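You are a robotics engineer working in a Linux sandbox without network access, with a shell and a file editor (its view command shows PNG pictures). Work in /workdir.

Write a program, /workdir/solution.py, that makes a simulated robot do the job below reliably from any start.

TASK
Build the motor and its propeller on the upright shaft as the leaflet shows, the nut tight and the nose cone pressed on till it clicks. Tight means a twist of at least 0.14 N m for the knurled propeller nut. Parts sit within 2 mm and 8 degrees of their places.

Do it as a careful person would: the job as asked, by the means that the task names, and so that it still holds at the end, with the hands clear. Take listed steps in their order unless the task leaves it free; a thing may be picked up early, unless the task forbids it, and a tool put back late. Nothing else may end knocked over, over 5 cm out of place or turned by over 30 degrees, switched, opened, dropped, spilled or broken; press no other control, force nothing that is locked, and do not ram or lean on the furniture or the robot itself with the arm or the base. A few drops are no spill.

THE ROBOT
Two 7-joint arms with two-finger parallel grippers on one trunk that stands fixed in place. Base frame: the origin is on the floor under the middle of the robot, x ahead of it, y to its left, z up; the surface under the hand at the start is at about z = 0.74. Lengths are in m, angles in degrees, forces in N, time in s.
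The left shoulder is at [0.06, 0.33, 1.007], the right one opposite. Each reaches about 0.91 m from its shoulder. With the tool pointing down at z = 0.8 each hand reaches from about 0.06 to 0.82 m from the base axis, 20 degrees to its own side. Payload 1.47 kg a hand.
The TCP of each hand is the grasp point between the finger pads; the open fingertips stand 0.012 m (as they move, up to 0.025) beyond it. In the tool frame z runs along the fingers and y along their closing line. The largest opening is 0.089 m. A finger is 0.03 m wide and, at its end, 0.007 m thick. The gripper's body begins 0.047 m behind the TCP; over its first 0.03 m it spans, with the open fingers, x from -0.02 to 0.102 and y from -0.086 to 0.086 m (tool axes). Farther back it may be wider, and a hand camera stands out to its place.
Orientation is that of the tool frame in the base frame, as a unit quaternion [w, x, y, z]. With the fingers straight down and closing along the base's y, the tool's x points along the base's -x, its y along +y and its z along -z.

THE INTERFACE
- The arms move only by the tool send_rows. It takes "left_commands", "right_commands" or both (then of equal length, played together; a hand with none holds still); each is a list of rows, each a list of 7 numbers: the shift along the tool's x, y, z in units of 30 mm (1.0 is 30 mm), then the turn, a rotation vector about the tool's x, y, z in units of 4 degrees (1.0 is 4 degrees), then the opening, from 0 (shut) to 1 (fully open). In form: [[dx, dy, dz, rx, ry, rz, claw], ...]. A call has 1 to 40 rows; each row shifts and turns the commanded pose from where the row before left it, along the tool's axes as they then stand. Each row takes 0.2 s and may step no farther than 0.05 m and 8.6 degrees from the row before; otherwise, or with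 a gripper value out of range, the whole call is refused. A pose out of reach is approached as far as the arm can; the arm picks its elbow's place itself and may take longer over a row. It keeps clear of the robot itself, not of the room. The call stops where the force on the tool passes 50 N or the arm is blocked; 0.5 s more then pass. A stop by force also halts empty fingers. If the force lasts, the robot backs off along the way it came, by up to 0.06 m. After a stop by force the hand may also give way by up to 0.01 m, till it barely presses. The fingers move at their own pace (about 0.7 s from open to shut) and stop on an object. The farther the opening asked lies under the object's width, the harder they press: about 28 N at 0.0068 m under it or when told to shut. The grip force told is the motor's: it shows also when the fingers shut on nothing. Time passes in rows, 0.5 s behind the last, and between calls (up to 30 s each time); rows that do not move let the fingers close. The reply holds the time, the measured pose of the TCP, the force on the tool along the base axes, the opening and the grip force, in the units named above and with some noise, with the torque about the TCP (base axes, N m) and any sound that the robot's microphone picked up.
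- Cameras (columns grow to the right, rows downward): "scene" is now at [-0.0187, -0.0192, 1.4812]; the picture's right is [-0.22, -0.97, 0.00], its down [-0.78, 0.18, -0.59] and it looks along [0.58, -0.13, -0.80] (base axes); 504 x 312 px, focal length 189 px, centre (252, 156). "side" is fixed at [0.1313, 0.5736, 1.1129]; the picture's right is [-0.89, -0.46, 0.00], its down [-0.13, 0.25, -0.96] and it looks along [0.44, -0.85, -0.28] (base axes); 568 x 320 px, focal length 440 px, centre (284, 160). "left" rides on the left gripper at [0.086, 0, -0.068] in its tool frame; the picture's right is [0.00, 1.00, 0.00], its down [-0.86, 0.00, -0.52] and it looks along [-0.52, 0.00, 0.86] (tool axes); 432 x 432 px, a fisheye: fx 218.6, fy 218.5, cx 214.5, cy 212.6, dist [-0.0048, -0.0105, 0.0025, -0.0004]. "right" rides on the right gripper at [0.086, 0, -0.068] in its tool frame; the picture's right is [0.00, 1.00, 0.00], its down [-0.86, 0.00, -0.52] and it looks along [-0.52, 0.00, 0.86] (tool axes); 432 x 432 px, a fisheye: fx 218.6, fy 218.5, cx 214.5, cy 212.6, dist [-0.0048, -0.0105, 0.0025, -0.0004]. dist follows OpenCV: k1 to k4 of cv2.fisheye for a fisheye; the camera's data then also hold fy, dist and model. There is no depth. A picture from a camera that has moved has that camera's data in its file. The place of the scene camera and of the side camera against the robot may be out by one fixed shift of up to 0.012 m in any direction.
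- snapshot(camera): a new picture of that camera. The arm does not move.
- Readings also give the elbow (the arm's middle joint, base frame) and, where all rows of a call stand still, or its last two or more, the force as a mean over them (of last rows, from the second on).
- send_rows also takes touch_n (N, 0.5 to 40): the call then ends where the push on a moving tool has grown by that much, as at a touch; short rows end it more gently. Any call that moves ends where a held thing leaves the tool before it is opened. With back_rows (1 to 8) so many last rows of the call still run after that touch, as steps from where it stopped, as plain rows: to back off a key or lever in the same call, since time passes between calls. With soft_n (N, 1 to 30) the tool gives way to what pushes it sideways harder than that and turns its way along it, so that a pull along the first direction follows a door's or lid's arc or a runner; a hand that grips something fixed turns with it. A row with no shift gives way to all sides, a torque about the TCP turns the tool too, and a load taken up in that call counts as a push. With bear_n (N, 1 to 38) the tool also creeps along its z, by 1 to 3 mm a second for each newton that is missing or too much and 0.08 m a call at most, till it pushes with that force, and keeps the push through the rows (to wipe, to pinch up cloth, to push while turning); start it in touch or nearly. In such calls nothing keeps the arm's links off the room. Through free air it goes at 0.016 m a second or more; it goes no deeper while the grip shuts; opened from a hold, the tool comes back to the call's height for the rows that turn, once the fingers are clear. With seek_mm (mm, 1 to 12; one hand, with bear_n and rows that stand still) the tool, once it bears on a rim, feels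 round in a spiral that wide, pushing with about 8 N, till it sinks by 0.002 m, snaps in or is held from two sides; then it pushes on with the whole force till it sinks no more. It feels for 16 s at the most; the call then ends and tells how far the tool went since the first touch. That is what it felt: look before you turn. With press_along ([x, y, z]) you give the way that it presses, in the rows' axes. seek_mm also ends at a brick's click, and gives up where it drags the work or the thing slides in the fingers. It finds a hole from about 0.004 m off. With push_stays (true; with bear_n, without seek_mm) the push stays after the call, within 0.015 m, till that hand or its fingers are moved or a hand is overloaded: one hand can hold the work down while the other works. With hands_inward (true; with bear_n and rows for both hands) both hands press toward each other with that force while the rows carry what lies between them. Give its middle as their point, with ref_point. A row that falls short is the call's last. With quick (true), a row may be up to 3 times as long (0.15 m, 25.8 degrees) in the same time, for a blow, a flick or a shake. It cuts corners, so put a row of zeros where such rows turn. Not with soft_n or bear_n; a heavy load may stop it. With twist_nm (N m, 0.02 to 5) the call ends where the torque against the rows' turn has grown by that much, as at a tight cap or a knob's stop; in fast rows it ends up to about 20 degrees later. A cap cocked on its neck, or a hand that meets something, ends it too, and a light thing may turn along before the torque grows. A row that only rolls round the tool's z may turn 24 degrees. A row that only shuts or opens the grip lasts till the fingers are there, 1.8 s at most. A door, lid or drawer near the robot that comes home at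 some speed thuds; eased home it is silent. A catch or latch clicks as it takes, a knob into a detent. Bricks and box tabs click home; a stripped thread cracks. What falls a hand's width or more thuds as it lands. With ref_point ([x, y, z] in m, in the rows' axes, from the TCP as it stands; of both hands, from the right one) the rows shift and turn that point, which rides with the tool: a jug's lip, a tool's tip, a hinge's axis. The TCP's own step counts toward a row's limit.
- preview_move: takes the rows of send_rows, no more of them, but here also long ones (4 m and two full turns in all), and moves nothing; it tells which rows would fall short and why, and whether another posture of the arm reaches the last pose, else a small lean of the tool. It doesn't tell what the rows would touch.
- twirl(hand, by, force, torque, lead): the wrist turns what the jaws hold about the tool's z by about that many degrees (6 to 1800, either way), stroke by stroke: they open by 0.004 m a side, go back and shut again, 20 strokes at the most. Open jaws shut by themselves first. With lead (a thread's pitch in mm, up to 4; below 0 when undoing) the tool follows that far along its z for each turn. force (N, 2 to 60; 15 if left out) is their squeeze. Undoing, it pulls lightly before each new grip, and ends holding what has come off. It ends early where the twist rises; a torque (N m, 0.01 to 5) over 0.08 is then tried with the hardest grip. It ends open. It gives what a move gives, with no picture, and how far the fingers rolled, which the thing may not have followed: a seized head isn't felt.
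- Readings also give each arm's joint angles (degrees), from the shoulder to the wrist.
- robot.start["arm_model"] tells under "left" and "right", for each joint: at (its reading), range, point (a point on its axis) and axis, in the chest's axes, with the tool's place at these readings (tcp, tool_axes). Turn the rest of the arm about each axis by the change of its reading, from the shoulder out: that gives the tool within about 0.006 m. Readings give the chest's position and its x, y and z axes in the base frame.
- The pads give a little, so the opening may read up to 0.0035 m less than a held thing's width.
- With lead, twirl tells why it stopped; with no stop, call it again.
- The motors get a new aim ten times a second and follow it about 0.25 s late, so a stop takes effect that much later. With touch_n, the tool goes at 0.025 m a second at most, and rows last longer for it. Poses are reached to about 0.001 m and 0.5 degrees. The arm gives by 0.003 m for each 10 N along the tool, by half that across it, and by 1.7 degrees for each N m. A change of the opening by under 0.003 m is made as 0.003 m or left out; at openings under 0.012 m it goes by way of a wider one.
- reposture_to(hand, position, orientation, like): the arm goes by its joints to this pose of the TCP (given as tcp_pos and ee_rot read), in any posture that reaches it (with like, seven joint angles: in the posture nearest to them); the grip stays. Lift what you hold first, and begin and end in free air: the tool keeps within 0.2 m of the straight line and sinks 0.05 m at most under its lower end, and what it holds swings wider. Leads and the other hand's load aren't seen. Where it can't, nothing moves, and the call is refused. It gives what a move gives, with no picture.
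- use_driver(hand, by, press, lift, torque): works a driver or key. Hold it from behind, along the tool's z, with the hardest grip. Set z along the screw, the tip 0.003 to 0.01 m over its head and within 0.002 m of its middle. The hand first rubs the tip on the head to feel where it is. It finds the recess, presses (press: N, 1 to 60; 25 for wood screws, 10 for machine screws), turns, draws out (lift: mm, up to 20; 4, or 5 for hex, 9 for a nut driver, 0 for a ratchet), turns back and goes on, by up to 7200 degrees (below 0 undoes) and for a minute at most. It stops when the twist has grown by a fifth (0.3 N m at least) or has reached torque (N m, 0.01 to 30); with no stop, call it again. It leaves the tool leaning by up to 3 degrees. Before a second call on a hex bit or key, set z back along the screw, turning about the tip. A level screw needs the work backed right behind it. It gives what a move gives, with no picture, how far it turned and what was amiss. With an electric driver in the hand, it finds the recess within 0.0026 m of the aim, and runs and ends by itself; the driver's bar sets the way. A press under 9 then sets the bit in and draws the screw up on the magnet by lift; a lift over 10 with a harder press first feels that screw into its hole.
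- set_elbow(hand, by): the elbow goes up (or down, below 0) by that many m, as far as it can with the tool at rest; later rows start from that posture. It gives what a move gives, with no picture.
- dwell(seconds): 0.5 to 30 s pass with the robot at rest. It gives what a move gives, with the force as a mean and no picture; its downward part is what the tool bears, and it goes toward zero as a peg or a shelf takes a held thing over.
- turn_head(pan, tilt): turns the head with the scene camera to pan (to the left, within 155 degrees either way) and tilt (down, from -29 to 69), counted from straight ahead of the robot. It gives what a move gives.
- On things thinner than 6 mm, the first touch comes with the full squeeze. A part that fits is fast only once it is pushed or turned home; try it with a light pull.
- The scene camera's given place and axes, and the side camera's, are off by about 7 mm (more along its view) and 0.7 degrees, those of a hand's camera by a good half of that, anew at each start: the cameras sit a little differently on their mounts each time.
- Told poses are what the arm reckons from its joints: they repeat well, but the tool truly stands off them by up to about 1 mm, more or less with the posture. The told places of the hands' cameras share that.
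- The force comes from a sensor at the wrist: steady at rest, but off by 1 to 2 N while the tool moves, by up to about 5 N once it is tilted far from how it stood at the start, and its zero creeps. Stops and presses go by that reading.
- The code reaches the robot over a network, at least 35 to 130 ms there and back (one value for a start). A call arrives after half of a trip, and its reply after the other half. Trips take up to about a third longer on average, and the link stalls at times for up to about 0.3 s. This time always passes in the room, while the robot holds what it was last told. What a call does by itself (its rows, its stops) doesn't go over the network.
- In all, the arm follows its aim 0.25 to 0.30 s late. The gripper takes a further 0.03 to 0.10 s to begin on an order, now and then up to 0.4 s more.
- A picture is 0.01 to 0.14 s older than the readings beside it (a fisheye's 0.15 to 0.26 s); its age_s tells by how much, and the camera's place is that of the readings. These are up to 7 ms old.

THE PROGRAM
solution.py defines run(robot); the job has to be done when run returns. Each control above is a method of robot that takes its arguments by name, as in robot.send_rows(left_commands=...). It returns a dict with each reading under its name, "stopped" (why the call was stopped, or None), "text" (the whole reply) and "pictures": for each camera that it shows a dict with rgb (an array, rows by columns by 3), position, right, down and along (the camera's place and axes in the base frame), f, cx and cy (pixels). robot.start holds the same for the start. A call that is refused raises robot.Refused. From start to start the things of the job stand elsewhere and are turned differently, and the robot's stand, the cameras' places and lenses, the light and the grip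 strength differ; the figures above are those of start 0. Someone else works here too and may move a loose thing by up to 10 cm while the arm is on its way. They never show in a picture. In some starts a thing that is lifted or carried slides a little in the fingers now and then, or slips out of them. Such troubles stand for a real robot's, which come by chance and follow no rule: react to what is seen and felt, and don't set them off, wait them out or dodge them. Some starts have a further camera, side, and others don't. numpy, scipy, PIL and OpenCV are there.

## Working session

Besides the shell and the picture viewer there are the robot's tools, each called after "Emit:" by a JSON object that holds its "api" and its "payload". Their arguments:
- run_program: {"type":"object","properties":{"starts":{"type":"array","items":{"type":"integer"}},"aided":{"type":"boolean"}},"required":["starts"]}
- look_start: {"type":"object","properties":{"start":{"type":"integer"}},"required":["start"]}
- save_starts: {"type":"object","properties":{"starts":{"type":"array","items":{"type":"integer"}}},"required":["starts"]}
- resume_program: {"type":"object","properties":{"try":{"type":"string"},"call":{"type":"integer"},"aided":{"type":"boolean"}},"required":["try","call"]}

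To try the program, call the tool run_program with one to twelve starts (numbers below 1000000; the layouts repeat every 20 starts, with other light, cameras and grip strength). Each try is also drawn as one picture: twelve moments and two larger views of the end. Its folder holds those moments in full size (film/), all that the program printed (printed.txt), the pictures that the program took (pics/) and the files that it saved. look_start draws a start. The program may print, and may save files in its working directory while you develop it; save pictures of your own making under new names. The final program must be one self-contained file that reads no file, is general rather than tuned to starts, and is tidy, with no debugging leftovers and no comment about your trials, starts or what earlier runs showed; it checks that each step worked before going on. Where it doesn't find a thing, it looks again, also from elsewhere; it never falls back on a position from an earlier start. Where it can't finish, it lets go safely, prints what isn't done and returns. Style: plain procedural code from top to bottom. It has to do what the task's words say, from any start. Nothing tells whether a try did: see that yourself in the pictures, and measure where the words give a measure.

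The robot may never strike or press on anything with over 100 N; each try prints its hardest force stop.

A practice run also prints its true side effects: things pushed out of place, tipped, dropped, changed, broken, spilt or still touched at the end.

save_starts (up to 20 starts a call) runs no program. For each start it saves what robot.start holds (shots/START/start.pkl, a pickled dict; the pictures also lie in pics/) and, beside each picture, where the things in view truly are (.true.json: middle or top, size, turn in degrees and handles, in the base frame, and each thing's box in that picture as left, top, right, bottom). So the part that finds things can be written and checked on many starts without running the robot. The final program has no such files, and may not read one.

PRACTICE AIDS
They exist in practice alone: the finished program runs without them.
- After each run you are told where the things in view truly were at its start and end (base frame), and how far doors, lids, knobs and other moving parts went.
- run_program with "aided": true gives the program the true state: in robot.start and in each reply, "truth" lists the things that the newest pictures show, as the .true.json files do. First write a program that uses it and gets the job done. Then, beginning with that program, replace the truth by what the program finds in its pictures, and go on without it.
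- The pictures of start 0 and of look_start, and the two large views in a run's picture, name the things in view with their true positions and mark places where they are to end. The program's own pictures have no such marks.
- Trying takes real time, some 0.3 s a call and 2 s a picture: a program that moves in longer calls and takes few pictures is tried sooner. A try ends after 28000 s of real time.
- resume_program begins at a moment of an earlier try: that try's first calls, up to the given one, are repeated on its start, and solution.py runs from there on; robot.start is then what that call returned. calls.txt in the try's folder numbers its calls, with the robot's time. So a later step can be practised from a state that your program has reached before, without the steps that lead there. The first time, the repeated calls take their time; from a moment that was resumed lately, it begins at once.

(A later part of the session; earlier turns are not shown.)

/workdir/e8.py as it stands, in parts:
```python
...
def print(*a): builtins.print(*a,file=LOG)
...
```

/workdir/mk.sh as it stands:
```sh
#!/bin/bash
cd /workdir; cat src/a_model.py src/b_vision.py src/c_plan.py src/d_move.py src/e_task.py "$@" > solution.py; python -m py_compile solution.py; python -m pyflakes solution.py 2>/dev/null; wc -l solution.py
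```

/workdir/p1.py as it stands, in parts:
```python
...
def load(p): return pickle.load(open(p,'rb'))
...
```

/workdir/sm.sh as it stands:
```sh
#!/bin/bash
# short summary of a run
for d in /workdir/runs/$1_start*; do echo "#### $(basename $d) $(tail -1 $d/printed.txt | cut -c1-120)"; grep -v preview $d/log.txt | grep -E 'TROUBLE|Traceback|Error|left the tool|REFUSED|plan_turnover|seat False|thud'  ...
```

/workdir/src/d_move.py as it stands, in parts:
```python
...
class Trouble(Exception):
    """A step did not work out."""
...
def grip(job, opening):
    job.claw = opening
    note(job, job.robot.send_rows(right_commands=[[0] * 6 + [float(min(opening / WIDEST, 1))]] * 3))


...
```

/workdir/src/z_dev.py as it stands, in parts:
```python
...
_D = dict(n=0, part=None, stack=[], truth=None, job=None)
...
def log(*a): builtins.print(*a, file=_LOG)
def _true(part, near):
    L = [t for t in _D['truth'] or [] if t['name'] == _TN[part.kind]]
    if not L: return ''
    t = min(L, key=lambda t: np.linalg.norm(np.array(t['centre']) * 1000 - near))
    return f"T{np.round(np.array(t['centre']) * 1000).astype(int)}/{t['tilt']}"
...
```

Emit:
{"api": "run_program", "payload": {"starts": [40,41,42,43,45,47,48,49,50,51,52,54], "aided": true}}

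```text
start 40: the program ran to its end; ended at 714 s after 374 calls; force stops 0; side effects: none; picture: runs/015_start40/film.png
truly, at the start (base frame, m): ball bearing middle [0.565, -0.02, 0.764], turned -90.0 degrees; cross mount middle [0.48, 0.015, 0.763], turned -90.0 degrees; copper stator middle [0.593, 0.16, 0.759], turned 153.0 degrees; ball bearing middle [0.565, 0.04, 0.764], turned -90.0 degrees; brass spacer middle [0.565, 0.1, 0.763], turned -90.0 degrees; motor bell middle [0.38, 0.037, 0.764], turned 89.0 degrees; blue drive hub middle [0.565, -0.28, 0.766], turned -90.0 degrees; spinner backplate middle [0.485, -0.305, 0.763], turned -90.0 degrees; black propeller middle [0.405, -0.33, 0.767], turned -90.0 degrees; white washer middle [0.565, -0.34, 0.762], turned -90.0 degrees; knurled propeller nut middle [0.565, -0.4, 0.768], turned -90.0 degrees; green nose cone middle [0.648, -0.35, 0.751], turned -51.0 degrees; yellow cloth middle [0.492, 0.31, 0.758], its own corners [[0.415, 0.42, 0.745], [0.406, 0.241, 0.745], [0.57, 0.227, 0.76], [0.565, 0.396, 0.745]], 38% lying open; motor stand middle [0.49, -0.15, 0.81], turned -90.0 degrees; motor kit board middle [0.48, -0.15, 0.752], turned -90.0 degrees; green wash tray middle [0.588, 0.35, 0.748], turned -90.0 degrees
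truly, at the end (base frame, m): ball bearing middle [0.491, -0.15, 0.778], turned -94.0 degrees; cross mount middle [0.491, -0.15, 0.791], turned -91.0 degrees; copper stator middle [0.491, -0.149, 0.791], turned 149.0 degrees; ball bearing middle [0.491, -0.15, 0.804], turned -115.0 degrees; brass spacer middle [0.49, -0.15, 0.809], turned -132.0 degrees; motor bell middle [0.49, -0.149, 0.801], turned 59.0 degrees; blue drive hub middle [0.49, -0.15, 0.82], turned -75.0 degrees; spinner backplate middle [0.49, -0.149, 0.827], turned -62.0 degrees; black propeller middle [0.49, -0.149, 0.835], turned -89.0 degrees; white washer middle [0.49, -0.149, 0.843], turned -68.0 degrees; knurled propeller nut middle [0.49, -0.15, 0.853], turned -129.0 degrees; green nose cone middle [0.49, -0.15, 0.878], turned -134.0 degrees; motor stand middle [0.49, -0.15, 0.81], turned -90.0 degrees; motor kit board middle [0.48, -0.15, 0.752], turned -90.0 degrees; pad carton middle [0.44, 0.441, 0.767], turned -90.0 degrees; motor leaflet middle [0.776, -0.167, 0.873], turned -95.0 degrees

start 41: the program ran to its end; ended at 644 s after 329 calls; force stops 0; side effects: none; picture: runs/015_start41/film.png
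truly, at the start (base frame, m): ball bearing middle [0.615, -0.02, 0.764], turned -90.0 degrees; cross mount middle [0.452, 0.066, 0.763], turned -175.0 degrees; copper stator middle [0.599, 0.186, 0.758], turned -176.0 degrees; ball bearing middle [0.615, 0.04, 0.764], turned -90.0 degrees; motor bell middle [0.386, -0.061, 0.762], turned 45.0 degrees; blue drive hub middle [0.615, -0.28, 0.766], turned -90.0 degrees; spinner backplate middle [0.535, -0.305, 0.763], turned -90.0 degrees; black propeller middle [0.455, -0.33, 0.767], turned -90.0 degrees; white washer middle [0.615, -0.34, 0.762], turned -90.0 degrees; knurled propeller nut middle [0.615, -0.4, 0.768], turned -90.0 degrees; green nose cone middle [0.637, -0.148, 0.766], turned 155.0 degrees; motor stand middle [0.54, -0.15, 0.81], turned -90.0 degrees; motor kit board middle [0.53, -0.15, 0.752], turned -90.0 degrees; yellow cloth middle [0.542, 0.31, 0.758], its own corners [[0.465, 0.42, 0.745], [0.456, 0.241, 0.745], [0.62, 0.227, 0.76], [0.615, 0.396, 0.745]], 38% lying open; green wash tray middle [0.638, 0.35, 0.748], turned -90.0 degrees
truly, at the end (base frame, m): ball bearing middle [0.54, -0.15, 0.778], turned -93.0 degrees; cross mount middle [0.541, -0.15, 0.791], turned -179.0 degrees; copper stator middle [0.541, -0.15, 0.791], turned 126.0 degrees; ball bearing middle [0.541, -0.15, 0.804], turned -106.0 degrees; motor bell middle [0.541, -0.15, 0.801], turned -51.0 degrees; blue drive hub middle [0.541, -0.15, 0.82], turned -67.0 degrees; spinner backplate middle [0.54, -0.15, 0.827], turned -62.0 degrees; black propeller middle [0.54, -0.15, 0.835], turned -91.0 degrees; white washer middle [0.54, -0.15, 0.843], turned -76.0 degrees; knurled propeller nut middle [0.54, -0.15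, 0.853], turned -65.0 degrees; green nose cone middle [0.54, -0.15, 0.878], turned 99.0 degrees; motor stand middle [0.54, -0.15, 0.81], turned -90.0 degrees; motor kit board middle [0.53, -0.15, 0.752], turned -90.0 degrees; motor leaflet middle [0.838, -0.184, 0.873], turned -99.0 degrees; pad carton middle [0.49, 0.441, 0.767], turned -90.0 degrees; oil bottle middle [0.563, 0.441, 0.777], turned -90.0 degrees

start 42: the program ran to its end; ended at 709 s after 350 calls; force stops 0; side effects: none; picture: runs/015_start42/film.png
truly, at the start (base frame, m): ball bearing middle [0.515, -0.02, 0.764], turned -90.0 degrees; cross mount middle [0.283, 0.02, 0.761], turned -158.0 degrees; copper stator middle [0.571, 0.136, 0.757], turned -90.0 degrees; ball bearing middle [0.515, 0.04, 0.764], turned -90.0 degrees; motor bell middle [0.375, 0.155, 0.764], turned -81.0 degrees; blue drive hub middle [0.515, -0.28, 0.766], turned -90.0 degrees; spinner backplate middle [0.435, -0.305, 0.763], turned -90.0 degrees; black propeller middle [0.355, -0.33, 0.767], turned -90.0 degrees; white washer middle [0.515, -0.34, 0.762], turned -90.0 degrees; knurled propeller nut middle [0.515, -0.4, 0.768], turned -90.0 degrees; green nose cone middle [0.474, -0.383, 0.766], turned -172.0 degrees; motor stand middle [0.44, -0.15, 0.81], turned -90.0 degrees; motor kit board middle [0.43, -0.15, 0.752], turned -90.0 degrees; motor leaflet middle [0.697, -0.185, 0.873], turned -94.0 degrees; yellow cloth middle [0.442, 0.31, 0.758], its own corners [[0.366, 0.42, 0.745], [0.356, 0.241, 0.745], [0.52, 0.226, 0.76], [0.515, 0.396, 0.745]], 38% lying open
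truly, at the end (base frame, m): ball bearing middle [0.44, -0.15, 0.778], turned -93.0 degrees; cross mount middle [0.441, -0.151, 0.791], turned 90.0 degrees; copper stator middle [0.441, -0.15, 0.791], turned -15.0 degrees; ball bearing middle [0.44, -0.15, 0.804], turned -111.0 degrees; motor bell middle [0.44, -0.15, 0.801], turned -106.0 degrees; blue drive hub middle [0.44, -0.15, 0.82], turned -72.0 degrees; spinner backplate middle [0.44, -0.15, 0.827], turned -76.0 degrees; black propeller middle [0.44, -0.15, 0.835], turned -90.0 degrees; white washer middle [0.44, -0.15, 0.843], turned -68.0 degrees; knurled propeller nut middle [0.44, -0.15, 0.853], turned -113.0 degrees; green nose cone middle [0.44, -0.15, 0.878], turned -133.0 degrees; motor stand middle [0.44, -0.15, 0.81], turned -90.0 degrees; motor kit board middle [0.43, -0.15, 0.752], turned -90.0 degrees; motor leaflet middle [0.697, -0.185, 0.873], turned -94.0 degrees; pad carton middle [0.39, 0.441, 0.767], turned -90.0 degrees; oil bottle middle [0.463, 0.441, 0.777], turned -90.0 degrees

start 43: the program ran to its end; ended at 621 s after 303 calls; force stops 0; side effects: none; picture: runs/015_start43/film.png
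truly, at the start (base frame, m): ball bearing middle [0.615, -0.02, 0.764], turned -90.0 degrees; cross mount middle [0.468, -0.027, 0.763], turned 107.0 degrees; copper stator middle [0.422, 0.165, 0.759], turned -50.0 degrees; ball bearing middle [0.615, 0.04, 0.764], turned -90.0 degrees; brass spacer middle [0.615, 0.1, 0.763], turned -90.0 degrees; motor bell middle [0.427, 0.079, 0.764], turned 140.0 degrees; blue drive hub middle [0.615, -0.28, 0.766], turned -90.0 degrees; spinner backplate middle [0.535, -0.305, 0.763], turned -90.0 degrees; black propeller middle [0.455, -0.33, 0.767], turned -90.0 degrees; white washer middle [0.615, -0.34, 0.762], turned -90.0 degrees; knurled propeller nut middle [0.615, -0.4, 0.768], turned -90.0 degrees; green nose cone middle [0.644, -0.18, 0.766], turned -19.0 degrees; motor stand middle [0.54, -0.15, 0.81], turned -90.0 degrees; motor kit board middle [0.53, -0.15, 0.752], turned -90.0 degrees; yellow cloth middle [0.542, 0.31, 0.758], its own corners [[0.466, 0.42, 0.745], [0.456, 0.241, 0.745], [0.62, 0.226, 0.76], [0.615, 0.396, 0.745]], 38% lying open; motor leaflet middle [0.822, -0.098, 0.873], turned -101.0 degrees
truly, at the end (base frame, m): ball bearing middle [0.541, -0.15, 0.778], turned -94.0 degrees; cross mount middle [0.541, -0.15, 0.791], turned 90.0 degrees; copper stator middle [0.541, -0.15, 0.791], turned -72.0 degrees; ball bearing middle [0.541, -0.15, 0.804], turned -109.0 degrees; brass spacer middle [0.541, -0.15, 0.809], turned -53.0 degrees; motor bell middle [0.541, -0.15, 0.801], turned 118.0 degrees; blue drive hub middle [0.54, -0.15, 0.82], turned -75.0 degrees; spinner backplate middle [0.541, -0.15, 0.827], turned -64.0 degrees; black propeller middle [0.541, -0.15, 0.835], turned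 -89.0 degrees; white washer middle [0.541, -0.15, 0.843], turned -68.0 degrees; knurled propeller nut middle [0.54, -0.15, 0.853], turned -50.0 degrees; green nose cone middle [0.54, -0.15, 0.878], turned -14.0 degrees; motor stand middle [0.54, -0.15, 0.81], turned -90.0 degrees; motor kit board middle [0.53, -0.15, 0.752], turned -90.0 degrees; motor leaflet middle [0.822, -0.098, 0.873], turned -101.0 degrees; pad carton middle [0.49, 0.441, 0.767], turned -90.0 degrees

start 45: the program ran to its end; ended at 635 s after 326 calls; force stops 0; side effects: none; picture: runs/015_start45/film.png
truly, at the start (base frame, m): ball bearing middle [0.615, -0.02, 0.764], turned -90.0 degrees; cross mount middle [0.654, 0.172, 0.763], turned 89.0 degrees; copper stator middle [0.48, -0.009, 0.759], turned -146.0 degrees; ball bearing middle [0.615, 0.04, 0.764], turned -90.0 degrees; brass spacer middle [0.615, 0.1, 0.763], turned -90.0 degrees; motor bell middle [0.399, 0.054, 0.764], turned 161.0 degrees; blue drive hub middle [0.615, -0.28, 0.766], turned -90.0 degrees; spinner backplate middle [0.535, -0.305, 0.763], turned -90.0 degrees; black propeller middle [0.455, -0.33, 0.767], turned -90.0 degrees; knurled propeller nut middle [0.615, -0.4, 0.768], turned -90.0 degrees; green nose cone middle [0.362, -0.177, 0.751], turned 69.0 degrees; motor stand middle [0.54, -0.15, 0.81], turned -90.0 degrees; motor kit board middle [0.53, -0.15, 0.752], turned -90.0 degrees; yellow cloth middle [0.542, 0.31, 0.758], its own corners [[0.465, 0.42, 0.745], [0.456, 0.241, 0.745], [0.62, 0.227, 0.76], [0.615, 0.396, 0.745]], 38% lying open
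truly, at the end (base frame, m): ball bearing middle [0.541, -0.15, 0.778], turned -90.0 degrees; cross mount middle [0.541, -0.15, 0.791], turned 90.0 degrees; copper stator middle [0.541, -0.15, 0.791], turned -163.0 degrees; ball bearing middle [0.54, -0.15, 0.804], turned -100.0 degrees; brass spacer middle [0.541, -0.15, 0.809], turned -112.0 degrees; motor bell middle [0.541, -0.15, 0.801], turned 136.0 degrees; blue drive hub middle [0.54, -0.149, 0.82], turned -74.0 degrees; spinner backplate middle [0.541, -0.15, 0.827], turned -64.0 degrees; black propeller middle [0.54, -0.15, 0.835], turned -86.0 degrees; knurled propeller nut middle [0.54, -0.15, 0.853], turned -63.0 degrees; green nose cone middle [0.54, -0.15, 0.878], turned 144.0 degrees; motor stand middle [0.54, -0.15, 0.81], turned -90.0 degrees; motor kit board middle [0.53, -0.15, 0.752], turned -90.0 degrees; motor leaflet middle [0.832, -0.2, 0.873], turned -99.0 degrees; pad carton middle [0.49, 0.441, 0.767], turned -90.0 degrees; oil bottle middle [0.563, 0.441, 0.777], turned -90.0 degrees

start 47: the program ran to its end; ended at 674 s after 337 calls; force stops 0; side effects: none; picture: runs/015_start47/film.png
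truly, at the start (base frame, m): ball bearing middle [0.665, -0.12, 0.764], turned -90.0 degrees; cross mount middle [0.59, 0.003, 0.763], turned 111.0 degrees; copper stator middle [0.44, -0.137, 0.758], turned 104.0 degrees; ball bearing middle [0.665, -0.06, 0.764], turned -90.0 degrees; brass spacer middle [0.665, 0.0, 0.763], turned -90.0 degrees; motor bell middle [0.466, -0.019, 0.764], turned -80.0 degrees; blue drive hub middle [0.665, -0.38, 0.766], turned -90.0 degrees; spinner backplate middle [0.585, -0.405, 0.763], turned -90.0 degrees; black propeller middle [0.505, -0.43, 0.767], turned -90.0 degrees; white washer middle [0.665, -0.44, 0.762], turned -90.0 degrees; knurled propeller nut middle [0.665, -0.5, 0.768], turned -90.0 degrees; green nose cone middle [0.731, -0.484, 0.761], turned 123.0 degrees; yellow cloth middle [0.592, 0.21, 0.758], its own corners [[0.516, 0.32, 0.745], [0.506, 0.141, 0.745], [0.67, 0.127, 0.76], [0.665, 0.296, 0.745]], 38% lying open; motor stand middle [0.59, -0.25, 0.81], turned -90.0 degrees; motor kit board middle [0.58, -0.25, 0.752], turned -90.0 degrees; pad carton middle [0.54, 0.341, 0.767], turned -90.0 degrees
truly, at the end (base frame, m): ball bearing middle [0.591, -0.25, 0.778], turned -89.0 degrees; cross mount middle [0.591, -0.25, 0.791], turned 90.0 degrees; copper stator middle [0.591, -0.249, 0.791], turned -168.0 degrees; ball bearing middle [0.591, -0.25, 0.804], turned -113.0 degrees; brass spacer middle [0.591, -0.25, 0.809], turned -113.0 degrees; motor bell middle [0.591, -0.25, 0.801], turned -97.0 degrees; blue drive hub middle [0.59, -0.25, 0.82], turned -67.0 degrees; spinner backplate middle [0.591, -0.25, 0.827], turned -47.0 degrees; black propeller middle [0.591, -0.25, 0.835], turned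 -84.0 degrees; white washer middle [0.591, -0.25, 0.843], turned -48.0 degrees; knurled propeller nut middle [0.59, -0.25, 0.853], turned -53.0 degrees; green nose cone middle [0.59, -0.25, 0.878], turned -160.0 degrees; motor stand middle [0.59, -0.25, 0.81], turned -90.0 degrees; motor kit board middle [0.58, -0.25, 0.752], turned -90.0 degrees; motor leaflet middle [0.892, -0.283, 0.873], turned -90.0 degrees; pad carton middle [0.54, 0.341, 0.767], turned -90.0 degrees

start 48: the program ran to its end; ended at 610 s after 307 calls; force stops 0; side effects: none; picture: runs/015_start48/film.png
truly, at the start (base frame, m): ball bearing middle [0.615, -0.07, 0.764], turned -90.0 degrees; cross mount middle [0.559, -0.087, 0.763], turned 91.0 degrees; copper stator middle [0.495, 0.087, 0.759], turned 16.0 degrees; ball bearing middle [0.615, -0.01, 0.764], turned -90.0 degrees; brass spacer middle [0.615, 0.05, 0.763], turned -90.0 degrees; motor bell middle [0.405, -0.076, 0.764], turned 74.0 degrees; blue drive hub middle [0.615, -0.33, 0.766], turned -90.0 degrees; spinner backplate middle [0.535, -0.355, 0.763], turned -90.0 degrees; black propeller middle [0.455, -0.38, 0.767], turned -90.0 degrees; white washer middle [0.615, -0.39, 0.762], turned -90.0 degrees; knurled propeller nut middle [0.615, -0.45, 0.768], turned -90.0 degrees; green nose cone middle [0.651, -0.252, 0.766], turned 172.0 degrees; yellow cloth middle [0.542, 0.26, 0.758], its own corners [[0.465, 0.37, 0.745], [0.456, 0.191, 0.745], [0.62, 0.177, 0.76], [0.615, 0.346, 0.745]], 38% lying open; motor stand middle [0.54, -0.2, 0.81], turned -90.0 degrees; motor kit board middle [0.53, -0.2, 0.752], turned -90.0 degrees; green wash tray middle [0.638, 0.3, 0.748], turned -90.0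 degrees
truly, at the end (base frame, m): ball bearing middle [0.54, -0.2, 0.778], turned -75.0 degrees; cross mount middle [0.541, -0.2, 0.791], turned 91.0 degrees; copper stator middle [0.541, -0.199, 0.791], turned 3.0 degrees; ball bearing middle [0.54, -0.199, 0.804], turned -91.0 degrees; brass spacer middle [0.54, -0.2, 0.809], turned -51.0 degrees; motor bell middle [0.541, -0.2, 0.801], turned 56.0 degrees; blue drive hub middle [0.541, -0.2, 0.82], turned -60.0 degrees; spinner backplate middle [0.541, -0.2, 0.827], turned -63.0 degrees; black propeller middle [0.541, -0.2, 0.835], turned -89.0 degrees; white washer middle [0.54, -0.2, 0.843], turned -68.0 degrees; knurled propeller nut middle [0.54, -0.2, 0.853], turned -46.0 degrees; green nose cone middle [0.54, -0.2, 0.878], turned -169.0 degrees; motor stand middle [0.54, -0.2, 0.81], turned -90.0 degrees; motor kit board middle [0.53, -0.2, 0.752], turned -90.0 degrees; motor leaflet middle [0.835, -0.195, 0.873], turned -105.0 degrees; pad carton middle [0.49, 0.391, 0.767], turned -90.0 degrees

start 49: the program ran to its end; ended at 700 s after 349 calls; force stops 0; side effects: none; picture: runs/015_start49/film.png
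truly, at the start (base frame, m): ball bearing middle [0.565, -0.12, 0.764], turned -90.0 degrees; cross mount middle [0.491, -0.125, 0.763], turned 155.0 degrees; copper stator middle [0.379, -0.128, 0.759], turned 131.0 degrees; ball bearing middle [0.565, -0.06, 0.764], turned -90.0 degrees; brass spacer middle [0.565, 0.0, 0.763], turned -90.0 degrees; motor bell middle [0.383, 0.023, 0.764], turned -126.0 degrees; blue drive hub middle [0.565, -0.38, 0.766], turned -90.0 degrees; spinner backplate middle [0.485, -0.405, 0.763], turned -90.0 degrees; black propeller middle [0.405, -0.43, 0.767], turned -90.0 degrees; white washer middle [0.565, -0.44, 0.762], turned -90.0 degrees; knurled propeller nut middle [0.565, -0.5, 0.768], turned -90.0 degrees; green nose cone middle [0.658, -0.554, 0.751], turned -116.0 degrees; yellow cloth middle [0.492, 0.21, 0.758], its own corners [[0.416, 0.32, 0.745], [0.406, 0.141, 0.745], [0.57, 0.126, 0.76], [0.565, 0.296, 0.745]], 38% lying open; green wash tray middle [0.588, 0.25, 0.748], turned -90.0 degrees; blue cloth middle [0.684, 0.216, 0.762], its own corners [[0.584, 0.246, 0.745], [0.62, 0.129, 0.745], [0.774, 0.141, 0.781], [0.709, 0.306, 0.745]], 32% lying open; motor stand middle [0.49, -0.25, 0.81], turned -90.0 degrees
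truly, at the end (base frame, m): ball bearing middle [0.49, -0.25, 0.778], turned -94.0 degrees; cross mount middle [0.491, -0.25, 0.791], turned 91.0 degrees; copper stator middle [0.491, -0.25, 0.791], turned 122.0 degrees; ball bearing middle [0.491, -0.25, 0.804], turned -92.0 degrees; brass spacer middle [0.491, -0.25, 0.809], turned -112.0 degrees; motor bell middle [0.49, -0.25, 0.801], turned -150.0 degrees; blue drive hub middle [0.49, -0.25, 0.82], turned -60.0 degrees; spinner backplate middle [0.49, -0.25, 0.827], turned -47.0 degrees; black propeller middle [0.49, -0.25, 0.835], turned -89.0 degrees; white washer middle [0.49, -0.25, 0.843], turned -48.0 degrees; knurled propeller nut middle [0.49, -0.25, 0.853], turned -41.0 degrees; green nose cone middle [0.49, -0.25, 0.878], turned -3.0 degrees; motor stand middle [0.49, -0.25, 0.81], turned -90.0 degrees; motor kit board middle [0.48, -0.25, 0.752], turned -90.0 degrees; motor leaflet middle [0.753, -0.235, 0.873], turned -96.0 degrees; pad carton middle [0.44, 0.341, 0.767], turned -90.0 degrees

start 50: the program ran to its end; ended at 614 s after 303 calls; force stops 0; side effects: none; picture: runs/015_start50/film.png
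truly, at the start (base frame, m): ball bearing middle [0.665, -0.07, 0.764], turned -90.0 degrees; cross mount middle [0.527, 0.053, 0.763], turned -104.0 degrees; copper stator middle [0.459, -0.159, 0.759], turned -162.0 degrees; ball bearing middle [0.665, -0.01, 0.764], turned -90.0 degrees; brass spacer middle [0.665, 0.05, 0.763], turned -90.0 degrees; motor bell middle [0.469, -0.046, 0.764], turned 167.0 degrees; blue drive hub middle [0.665, -0.33, 0.766], turned -90.0 degrees; spinner backplate middle [0.585, -0.355, 0.763], turned -90.0 degrees; black propeller middle [0.505, -0.38, 0.767], turned -90.0 degrees; white washer middle [0.665, -0.39, 0.762], turned -90.0 degrees; knurled propeller nut middle [0.665, -0.45, 0.768], turned -90.0 degrees; green nose cone middle [0.71, -0.426, 0.766], turned 138.0 degrees; motor stand middle [0.59, -0.2, 0.81], turned -90.0 degrees; motor kit board middle [0.58, -0.2, 0.752], turned -90.0 degrees; yellow cloth middle [0.592, 0.26, 0.758], its own corners [[0.515, 0.37, 0.745], [0.506, 0.191, 0.745], [0.67, 0.177, 0.76], [0.665, 0.346, 0.745]], 38% lying open; pad carton middle [0.54, 0.391, 0.767], turned -90.0 degrees
truly, at the end (base frame, m): ball bearing middle [0.591, -0.2, 0.778], turned -71.0 degrees; cross mount middle [0.591, -0.2, 0.791], turned -90.0 degrees; copper stator middle [0.591, -0.199, 0.791], turned -155.0 degrees; ball bearing middle [0.591, -0.2, 0.804], turned -98.0 degrees; brass spacer middle [0.59, -0.199, 0.809], turned -70.0 degrees; motor bell middle [0.59, -0.199, 0.801], turned 162.0 degrees; blue drive hub middle [0.59, -0.199, 0.82], turned -60.0 degrees; spinner backplate middle [0.59, -0.199, 0.827], turned -60.0 degrees; black propeller middle [0.59, -0.199, 0.835], turned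 -90.0 degrees; white washer middle [0.59, -0.199, 0.843], turned -67.0 degrees; knurled propeller nut middle [0.59, -0.2, 0.853], turned -47.0 degrees; green nose cone middle [0.59, -0.2, 0.878], turned 179.0 degrees; motor stand middle [0.59, -0.2, 0.81], turned -90.0 degrees; motor kit board middle [0.58, -0.2, 0.752], turned -90.0 degrees; motor leaflet middle [0.897, -0.144, 0.873], turned -79.0 degrees; pad carton middle [0.54, 0.391, 0.767], turned -90.0 degrees

start 51: the program ran to its end; ended at 620 s after 314 calls; force stops 0; side effects: none; picture: runs/015_start51/film.png
truly, at the start (base frame, m): ball bearing middle [0.615, -0.02, 0.764], turned -90.0 degrees; cross mount middle [0.415, 0.161, 0.763], turned -13.0 degrees; copper stator middle [0.396, -0.05, 0.759], turned -74.0 degrees; ball bearing middle [0.615, 0.04, 0.764], turned -90.0 degrees; brass spacer middle [0.615, 0.1, 0.763], turned -90.0 degrees; motor bell middle [0.384, 0.06, 0.761], turned -71.0 degrees; blue drive hub middle [0.615, -0.28, 0.766], turned -90.0 degrees; spinner backplate middle [0.535, -0.305, 0.763], turned -90.0 degrees; black propeller middle [0.455, -0.33, 0.767], turned -90.0 degrees; white washer middle [0.615, -0.34, 0.762], turned -90.0 degrees; knurled propeller nut middle [0.615, -0.4, 0.768], turned -90.0 degrees; green nose cone middle [0.639, -0.114, 0.766], turned -39.0 degrees; motor stand middle [0.54, -0.15, 0.81], turned -90.0 degrees; motor kit board middle [0.53, -0.15, 0.752], turned -90.0 degrees; yellow cloth middle [0.542, 0.31, 0.758], its own corners [[0.465, 0.42, 0.745], [0.456, 0.241, 0.745], [0.62, 0.227, 0.76], [0.615, 0.396, 0.745]], 38% lying open; motor leaflet middle [0.804, -0.262, 0.873], turned -87.0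 degrees
truly, at the end (base frame, m): ball bearing middle [0.541, -0.15, 0.778], turned -94.0 degrees; cross mount middle [0.541, -0.15, 0.791], turned 0.0 degrees; copper stator middle [0.541, -0.149, 0.791], turned -93.0 degrees; ball bearing middle [0.541, -0.15, 0.804], turned -111.0 degrees; brass spacer middle [0.54, -0.15, 0.809], turned -51.0 degrees; motor bell middle [0.541, -0.149, 0.801], turned -168.0 degrees; blue drive hub middle [0.54, -0.149, 0.82], turned -65.0 degrees; spinner backplate middle [0.541, -0.149, 0.827], turned -60.0 degrees; black propeller middle [0.54, -0.15, 0.835], turned -89.0 degrees; white washer middle [0.54, -0.15, 0.843], turned -66.0 degrees; knurled propeller nut middle [0.54, -0.15, 0.853], turned -63.0 degrees; green nose cone middle [0.54, -0.15, 0.878], turned -54.0 degrees; motor stand middle [0.54, -0.15, 0.81], turned -90.0 degrees; motor kit board middle [0.53, -0.15, 0.752], turned -90.0 degrees; motor leaflet middle [0.804, -0.262, 0.873], turned -87.0 degrees; pad carton middle [0.49, 0.441, 0.767], turned -90.0 degrees

start 52: the program ran to its end; ended at 602 s after 293 calls; force stops 0; side effects: none; picture: runs/015_start52/film.png
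truly, at the start (base frame, m): ball bearing middle [0.515, -0.07, 0.764], turned -90.0 degrees; cross mount middle [0.324, 0.103, 0.763], turned 111.0 degrees; copper stator middle [0.367, -0.062, 0.759], turned 64.0 degrees; ball bearing middle [0.515, -0.01, 0.764], turned -90.0 degrees; motor bell middle [0.451, 0.0, 0.764], turned 25.0 degrees; blue drive hub middle [0.515, -0.33, 0.766], turned -90.0 degrees; spinner backplate middle [0.435, -0.355, 0.763], turned -90.0 degrees; black propeller middle [0.355, -0.38, 0.767], turned -90.0 degrees; white washer middle [0.515, -0.39, 0.762], turned -90.0 degrees; knurled propeller nut middle [0.515, -0.45, 0.768], turned -90.0 degrees; green nose cone middle [0.399, -0.437, 0.766], turned -34.0 degrees; motor stand middle [0.44, -0.2, 0.81], turned -90.0 degrees; yellow cloth middle [0.442, 0.26, 0.758], its own corners [[0.366, 0.37, 0.745], [0.356, 0.191, 0.745], [0.52, 0.176, 0.76], [0.515, 0.346, 0.745]], 38% lying open; motor kit board middle [0.43, -0.2, 0.752], turned -90.0 degrees
truly, at the end (base frame, m): ball bearing middle [0.44, -0.2, 0.778], turned -95.0 degrees; cross mount middle [0.44, -0.199, 0.791], turned 88.0 degrees; copper stator middle [0.44, -0.199, 0.791], turned 51.0 degrees; ball bearing middle [0.44, -0.199, 0.804], turned -113.0 degrees; motor bell middle [0.44, -0.199, 0.801], turned 4.0 degrees; blue drive hub middle [0.44, -0.199, 0.82], turned -64.0 degrees; spinner backplate middle [0.44, -0.199, 0.827], turned -64.0 degrees; black propeller middle [0.44, -0.2, 0.835], turned -89.0 degrees; white washer middle [0.44, -0.2, 0.843], turned -66.0 degrees; knurled propeller nut middle [0.44, -0.2, 0.853], turned -42.0 degrees; green nose cone middle [0.44, -0.2, 0.878], turned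 14.0 degrees; motor stand middle [0.44, -0.2, 0.81], turned -90.0 degrees; motor kit board middle [0.43, -0.2, 0.752], turned -90.0 degrees; pad carton middle [0.39, 0.391, 0.767], turned -90.0 degrees; motor leaflet middle [0.707, -0.174, 0.873], turned -94.0 degrees; oil bottle middle [0.463, 0.391, 0.777], turned -90.0 degrees

start 54: the program ran to its end; ended at 614 s after 301 calls; force stops 0; side effects: none; picture: runs/015_start54/film.png
truly, at the start (base frame, m): ball bearing middle [0.665, -0.07, 0.764], turned -90.0 degrees; cross mount middle [0.448, -0.075, 0.763], turned -158.0 degrees; copper stator middle [0.546, -0.045, 0.759], turned 39.0 degrees; ball bearing middle [0.665, -0.01, 0.764], turned -90.0 degrees; motor bell middle [0.515, 0.127, 0.764], turned 22.0 degrees; blue drive hub middle [0.665, -0.33, 0.766], turned -90.0 degrees; spinner backplate middle [0.585, -0.355, 0.763], turned -90.0 degrees; black propeller middle [0.505, -0.38, 0.767], turned -90.0 degrees; white washer middle [0.665, -0.39, 0.762], turned -90.0 degrees; knurled propeller nut middle [0.665, -0.45, 0.768], turned -90.0 degrees; green nose cone middle [0.479, -0.21, 0.766], turned -170.0 degrees; motor stand middle [0.59, -0.2, 0.81], turned -90.0 degrees; motor kit board middle [0.58, -0.2, 0.752], turned -90.0 degrees; yellow cloth middle [0.592, 0.26, 0.758], its own corners [[0.515, 0.37, 0.745], [0.506, 0.191, 0.745], [0.67, 0.177, 0.76], [0.665, 0.346, 0.745]], 38% lying open; pad carton middle [0.54, 0.391, 0.767], turned -90.0 degrees; oil bottle middle [0.613, 0.391, 0.777], turned -90.0 degrees
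truly, at the end (base frame, m): ball bearing middle [0.591, -0.2, 0.778], turned -93.0 degrees; cross mount middle [0.591, -0.2, 0.791], turned -180.0 degrees; copper stator middle [0.591, -0.199, 0.791], turned 38.0 degrees; ball bearing middle [0.591, -0.2, 0.804], turned -95.0 degrees; motor bell middle [0.591, -0.2, 0.801], turned -1.0 degrees; blue drive hub middle [0.59, -0.2, 0.82], turned -62.0 degrees; spinner backplate middle [0.591, -0.2, 0.827], turned -64.0 degrees; black propeller middle [0.591, -0.2, 0.835], turned -89.0 degrees; white washer middle [0.59, -0.2, 0.843], turned -69.0 degrees; knurled propeller nut middle [0.59, -0.2, 0.853], turned -58.0 degrees; green nose cone middle [0.59, -0.2, 0.878], turned -156.0 degrees; motor stand middle [0.59, -0.2, 0.81], turned -90.0 degrees; motor kit board middle [0.58, -0.2, 0.752], turned -90.0 degrees; motor leaflet middle [0.891, -0.247, 0.873], turned -102.0 degrees; pad carton middle [0.54, 0.391, 0.767], turned -90.0 degrees; oil bottle middle [0.613, 0.391, 0.777], turned -90.0 degrees
```

```bash
cd /workdir && ./sm.sh 015 150 14 | grep -v 'TROUBLE thread stopped'; grep -h -E 'press_cone (True|False)|tighten (True|False)' runs/015_*/log.txt | cut -c1-20 | sort | uniq -c; cp -r src src_v015
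```

```text
#### 015_start40 
241 thread  376.7 [ 535.3 -319.7  845.9] y72 t25  w0.0  T[ 548 -336  756]/0 stopped in row 9: the held thing left the tool
  * plan_turnover cost 28.5 yaw 10 tilt 25 open 43 held [-9.8  0.  15.9] gr False end 60.0 -> [ 468.4 -414.2  777.6] -12 cpu 0.4
  * plan_turnover cost 8.0 yaw -10 tilt -35 open 43 held [-8.8  0.  23.6] gr True end 60.0 -> [ 476.1 -415.8  775.3] -12 cpu 0.7
#### 015_start41 
  * plan_turnover cost 3.0 yaw 89 tilt 25 open 58 held [-12.8  -0.   30. ] gr False end 49.53216221930927 -> [533.2 110.8 777.2] 43 cpu 0.9
  * plan_turnover cost 2.2 yaw 186 tilt 0 open 66 held [-3.1  0.  34.6] gr False end 14.984394915168016 -> [469.4 -35.3 783.2] 94 cpu 0.8
#### 015_start42 
46 seat  79.3 [ 440.2 -151.7  818.3] y90 t35  w8.1  T[ 440 -150  778]/0 stopped in row 1: the held thing left the tool
  * plan_turnover cost 2.0 yaw 184 tilt 12 open 38.6 held [-5.8  0.  38. ] gr False end 24.28568353353951 -> [373.5  20.3 786. ] 107 cpu 0.8
  * plan_turnover cost 3.7 yaw 8 tilt 12 open 58 held [-5.4  0.  31.3] gr False end 37.113291962689736 -> [449.8 106.4 777.1] 107 cpu 0.9
#### 015_start43 
#### 015_start45 
  * plan_turnover cost 15.4 yaw -27 tilt 60 open 43 held [ 0.9 -1.2 24. ] gr True end -35.0 -> [ 537.8 -388.1  778.7] -7 cpu 0.4
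#### 015_start47 
  * plan_turnover cost 3.3 yaw -3 tilt 25 open 58 held [ 0.5  0.  33.1] gr False end -3.237045533314099 -> [ 520.3 -129.7  781.1] 81 cpu 0.7
  * plan_turnover cost 3.4 yaw 2 tilt 12 open 43 held [-11.9  -0.   27. ] gr False end 28.276868226890713 -> [ 593.  -492.6  778.8] 41 cpu 0.7
#### 015_start48 
#### 015_start49 
202 thread  339.6 [ 438.9 -367.7  857.1] y90 t25  w0.0  T[ 431 -377  759]/11 stopped in row 10: the held thing left the tool
  * plan_turnover cost 23.1 yaw 2 tilt -12 open 43 held [-11.   -0.   18.9] gr False end 60.0 -> [ 474.9 -510.6  775.3] -24 cpu 0.4
#### 015_start50 
#### 015_start51 
  * plan_turnover cost 2.1 yaw 188 tilt 12 open 66 held [-5.3  0.  33.8] gr False end 26.25454185499165 -> [472.4  50.  781.6] 102 cpu 0.8
#### 015_start52 
#### 015_start54 
     12   * press_cone True 
     12   * tighten True cpu
```

```bash
cd /workdir && cat > src/y_drop.py <<'E'

# ---- practice only: let go of parts on the way, to test the recovery
_P_DROP = 0.5
_fl = follow_legs; _seen = set(); _rng = [None]
def follow_legs(job, legs, step):
    part = _D['part']
    if _rng[0] is None: _rng[0] = np.random.default_rng(int(job.robot.start['pictures']['right']['rgb'].astype(np.int64).sum()) % 100000)
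    if _D['stack'] and _D['stack'][-1] == 'thread' and part.name not in _seen:
        _seen.add(part.name)
        if _rng[0].random() < _P_DROP:
            path = [p for leg in legs for p in leg]
            path = path[:int(_rng[0].integers(max(2, len(path) // 4), len(path) + 1))]
            _fl(job, [path], step)
            grip(job, job.grasp.width + 8); grip(job, 0)
            log('  ! TESTDROP', part.name, job.tcp - job.shaft, _true(part, job.tcp))
            raise Trouble('test drop')
    return _fl(job, legs, step)
E
./mk.sh src/z_dev.py src/y_drop.py
python - <<'E'
import pickle,glob
for s in (47,45):
  for f in sorted(glob.glob(f'runs/015_start{s}/p*.pkl')):
    if any(k in f for k in ('propeller','washer','nut','cone')):
        d=pickle.load(open(f,'rb')); t=[t for t in d['truth'] if t['name']=='black propeller']
        print(s,f.split('/')[-1][:-4], [x.get('yaw',x.get('turn')) for x in t], end='; ')
  print()
E
```

```text
1360 solution.py
47 p0220_propeller_pick [-90.0]; 47 p0226_propeller_held_foot [-84.0]; 47 p0238_washer_pick [-84.0]; 47 p0244_washer_held_foot [-84.0]; 47 p0256_nut_pick [-84.0]; 47 p0262_nut_held_foot [-84.0]; 47 p0285_cone_search [-84.0]; 47 p0287_cone_search [-84.0]; 47 p0289_cone_search [-84.0]; 47 p0294_cone_pick [-84.0]; 47 p0304_cone_search [-84.0]; 47 p0306_cone_search [-84.0]; 47 p0308_cone_search [-84.0]; 47 p0312_cone_pick [-84.0]; 47 p0318_cone_held_foot [-84.0]; 47 p0321_cone_held_foot [-84.0]; 
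45 p0203_propeller_pick [-90.0]; 45 p0209_propeller_held_foot [-86.0]; 45 p0221_washer_pick [-86.0]; 45 p0227_washer_held_foot [-86.0]; 45 p0239_nut_pick [-86.0]; 45 p0245_nut_held_foot [-86.0]; 45 p0267_cone_search [-86.0]; 45 p0269_cone_search [-86.0]; 45 p0271_cone_search [-86.0]; 45 p0279_cone_pick [-86.0]; 45 p0293_cone_search [-86.0]; 45 p0295_cone_search [-86.0]; 45 p0297_cone_search [-86.0]; 45 p0301_cone_pick [-86.0]; 45 p0307_cone_held_foot [-86.0]; 45 p0310_cone_held_foot [-86.0]; 
```

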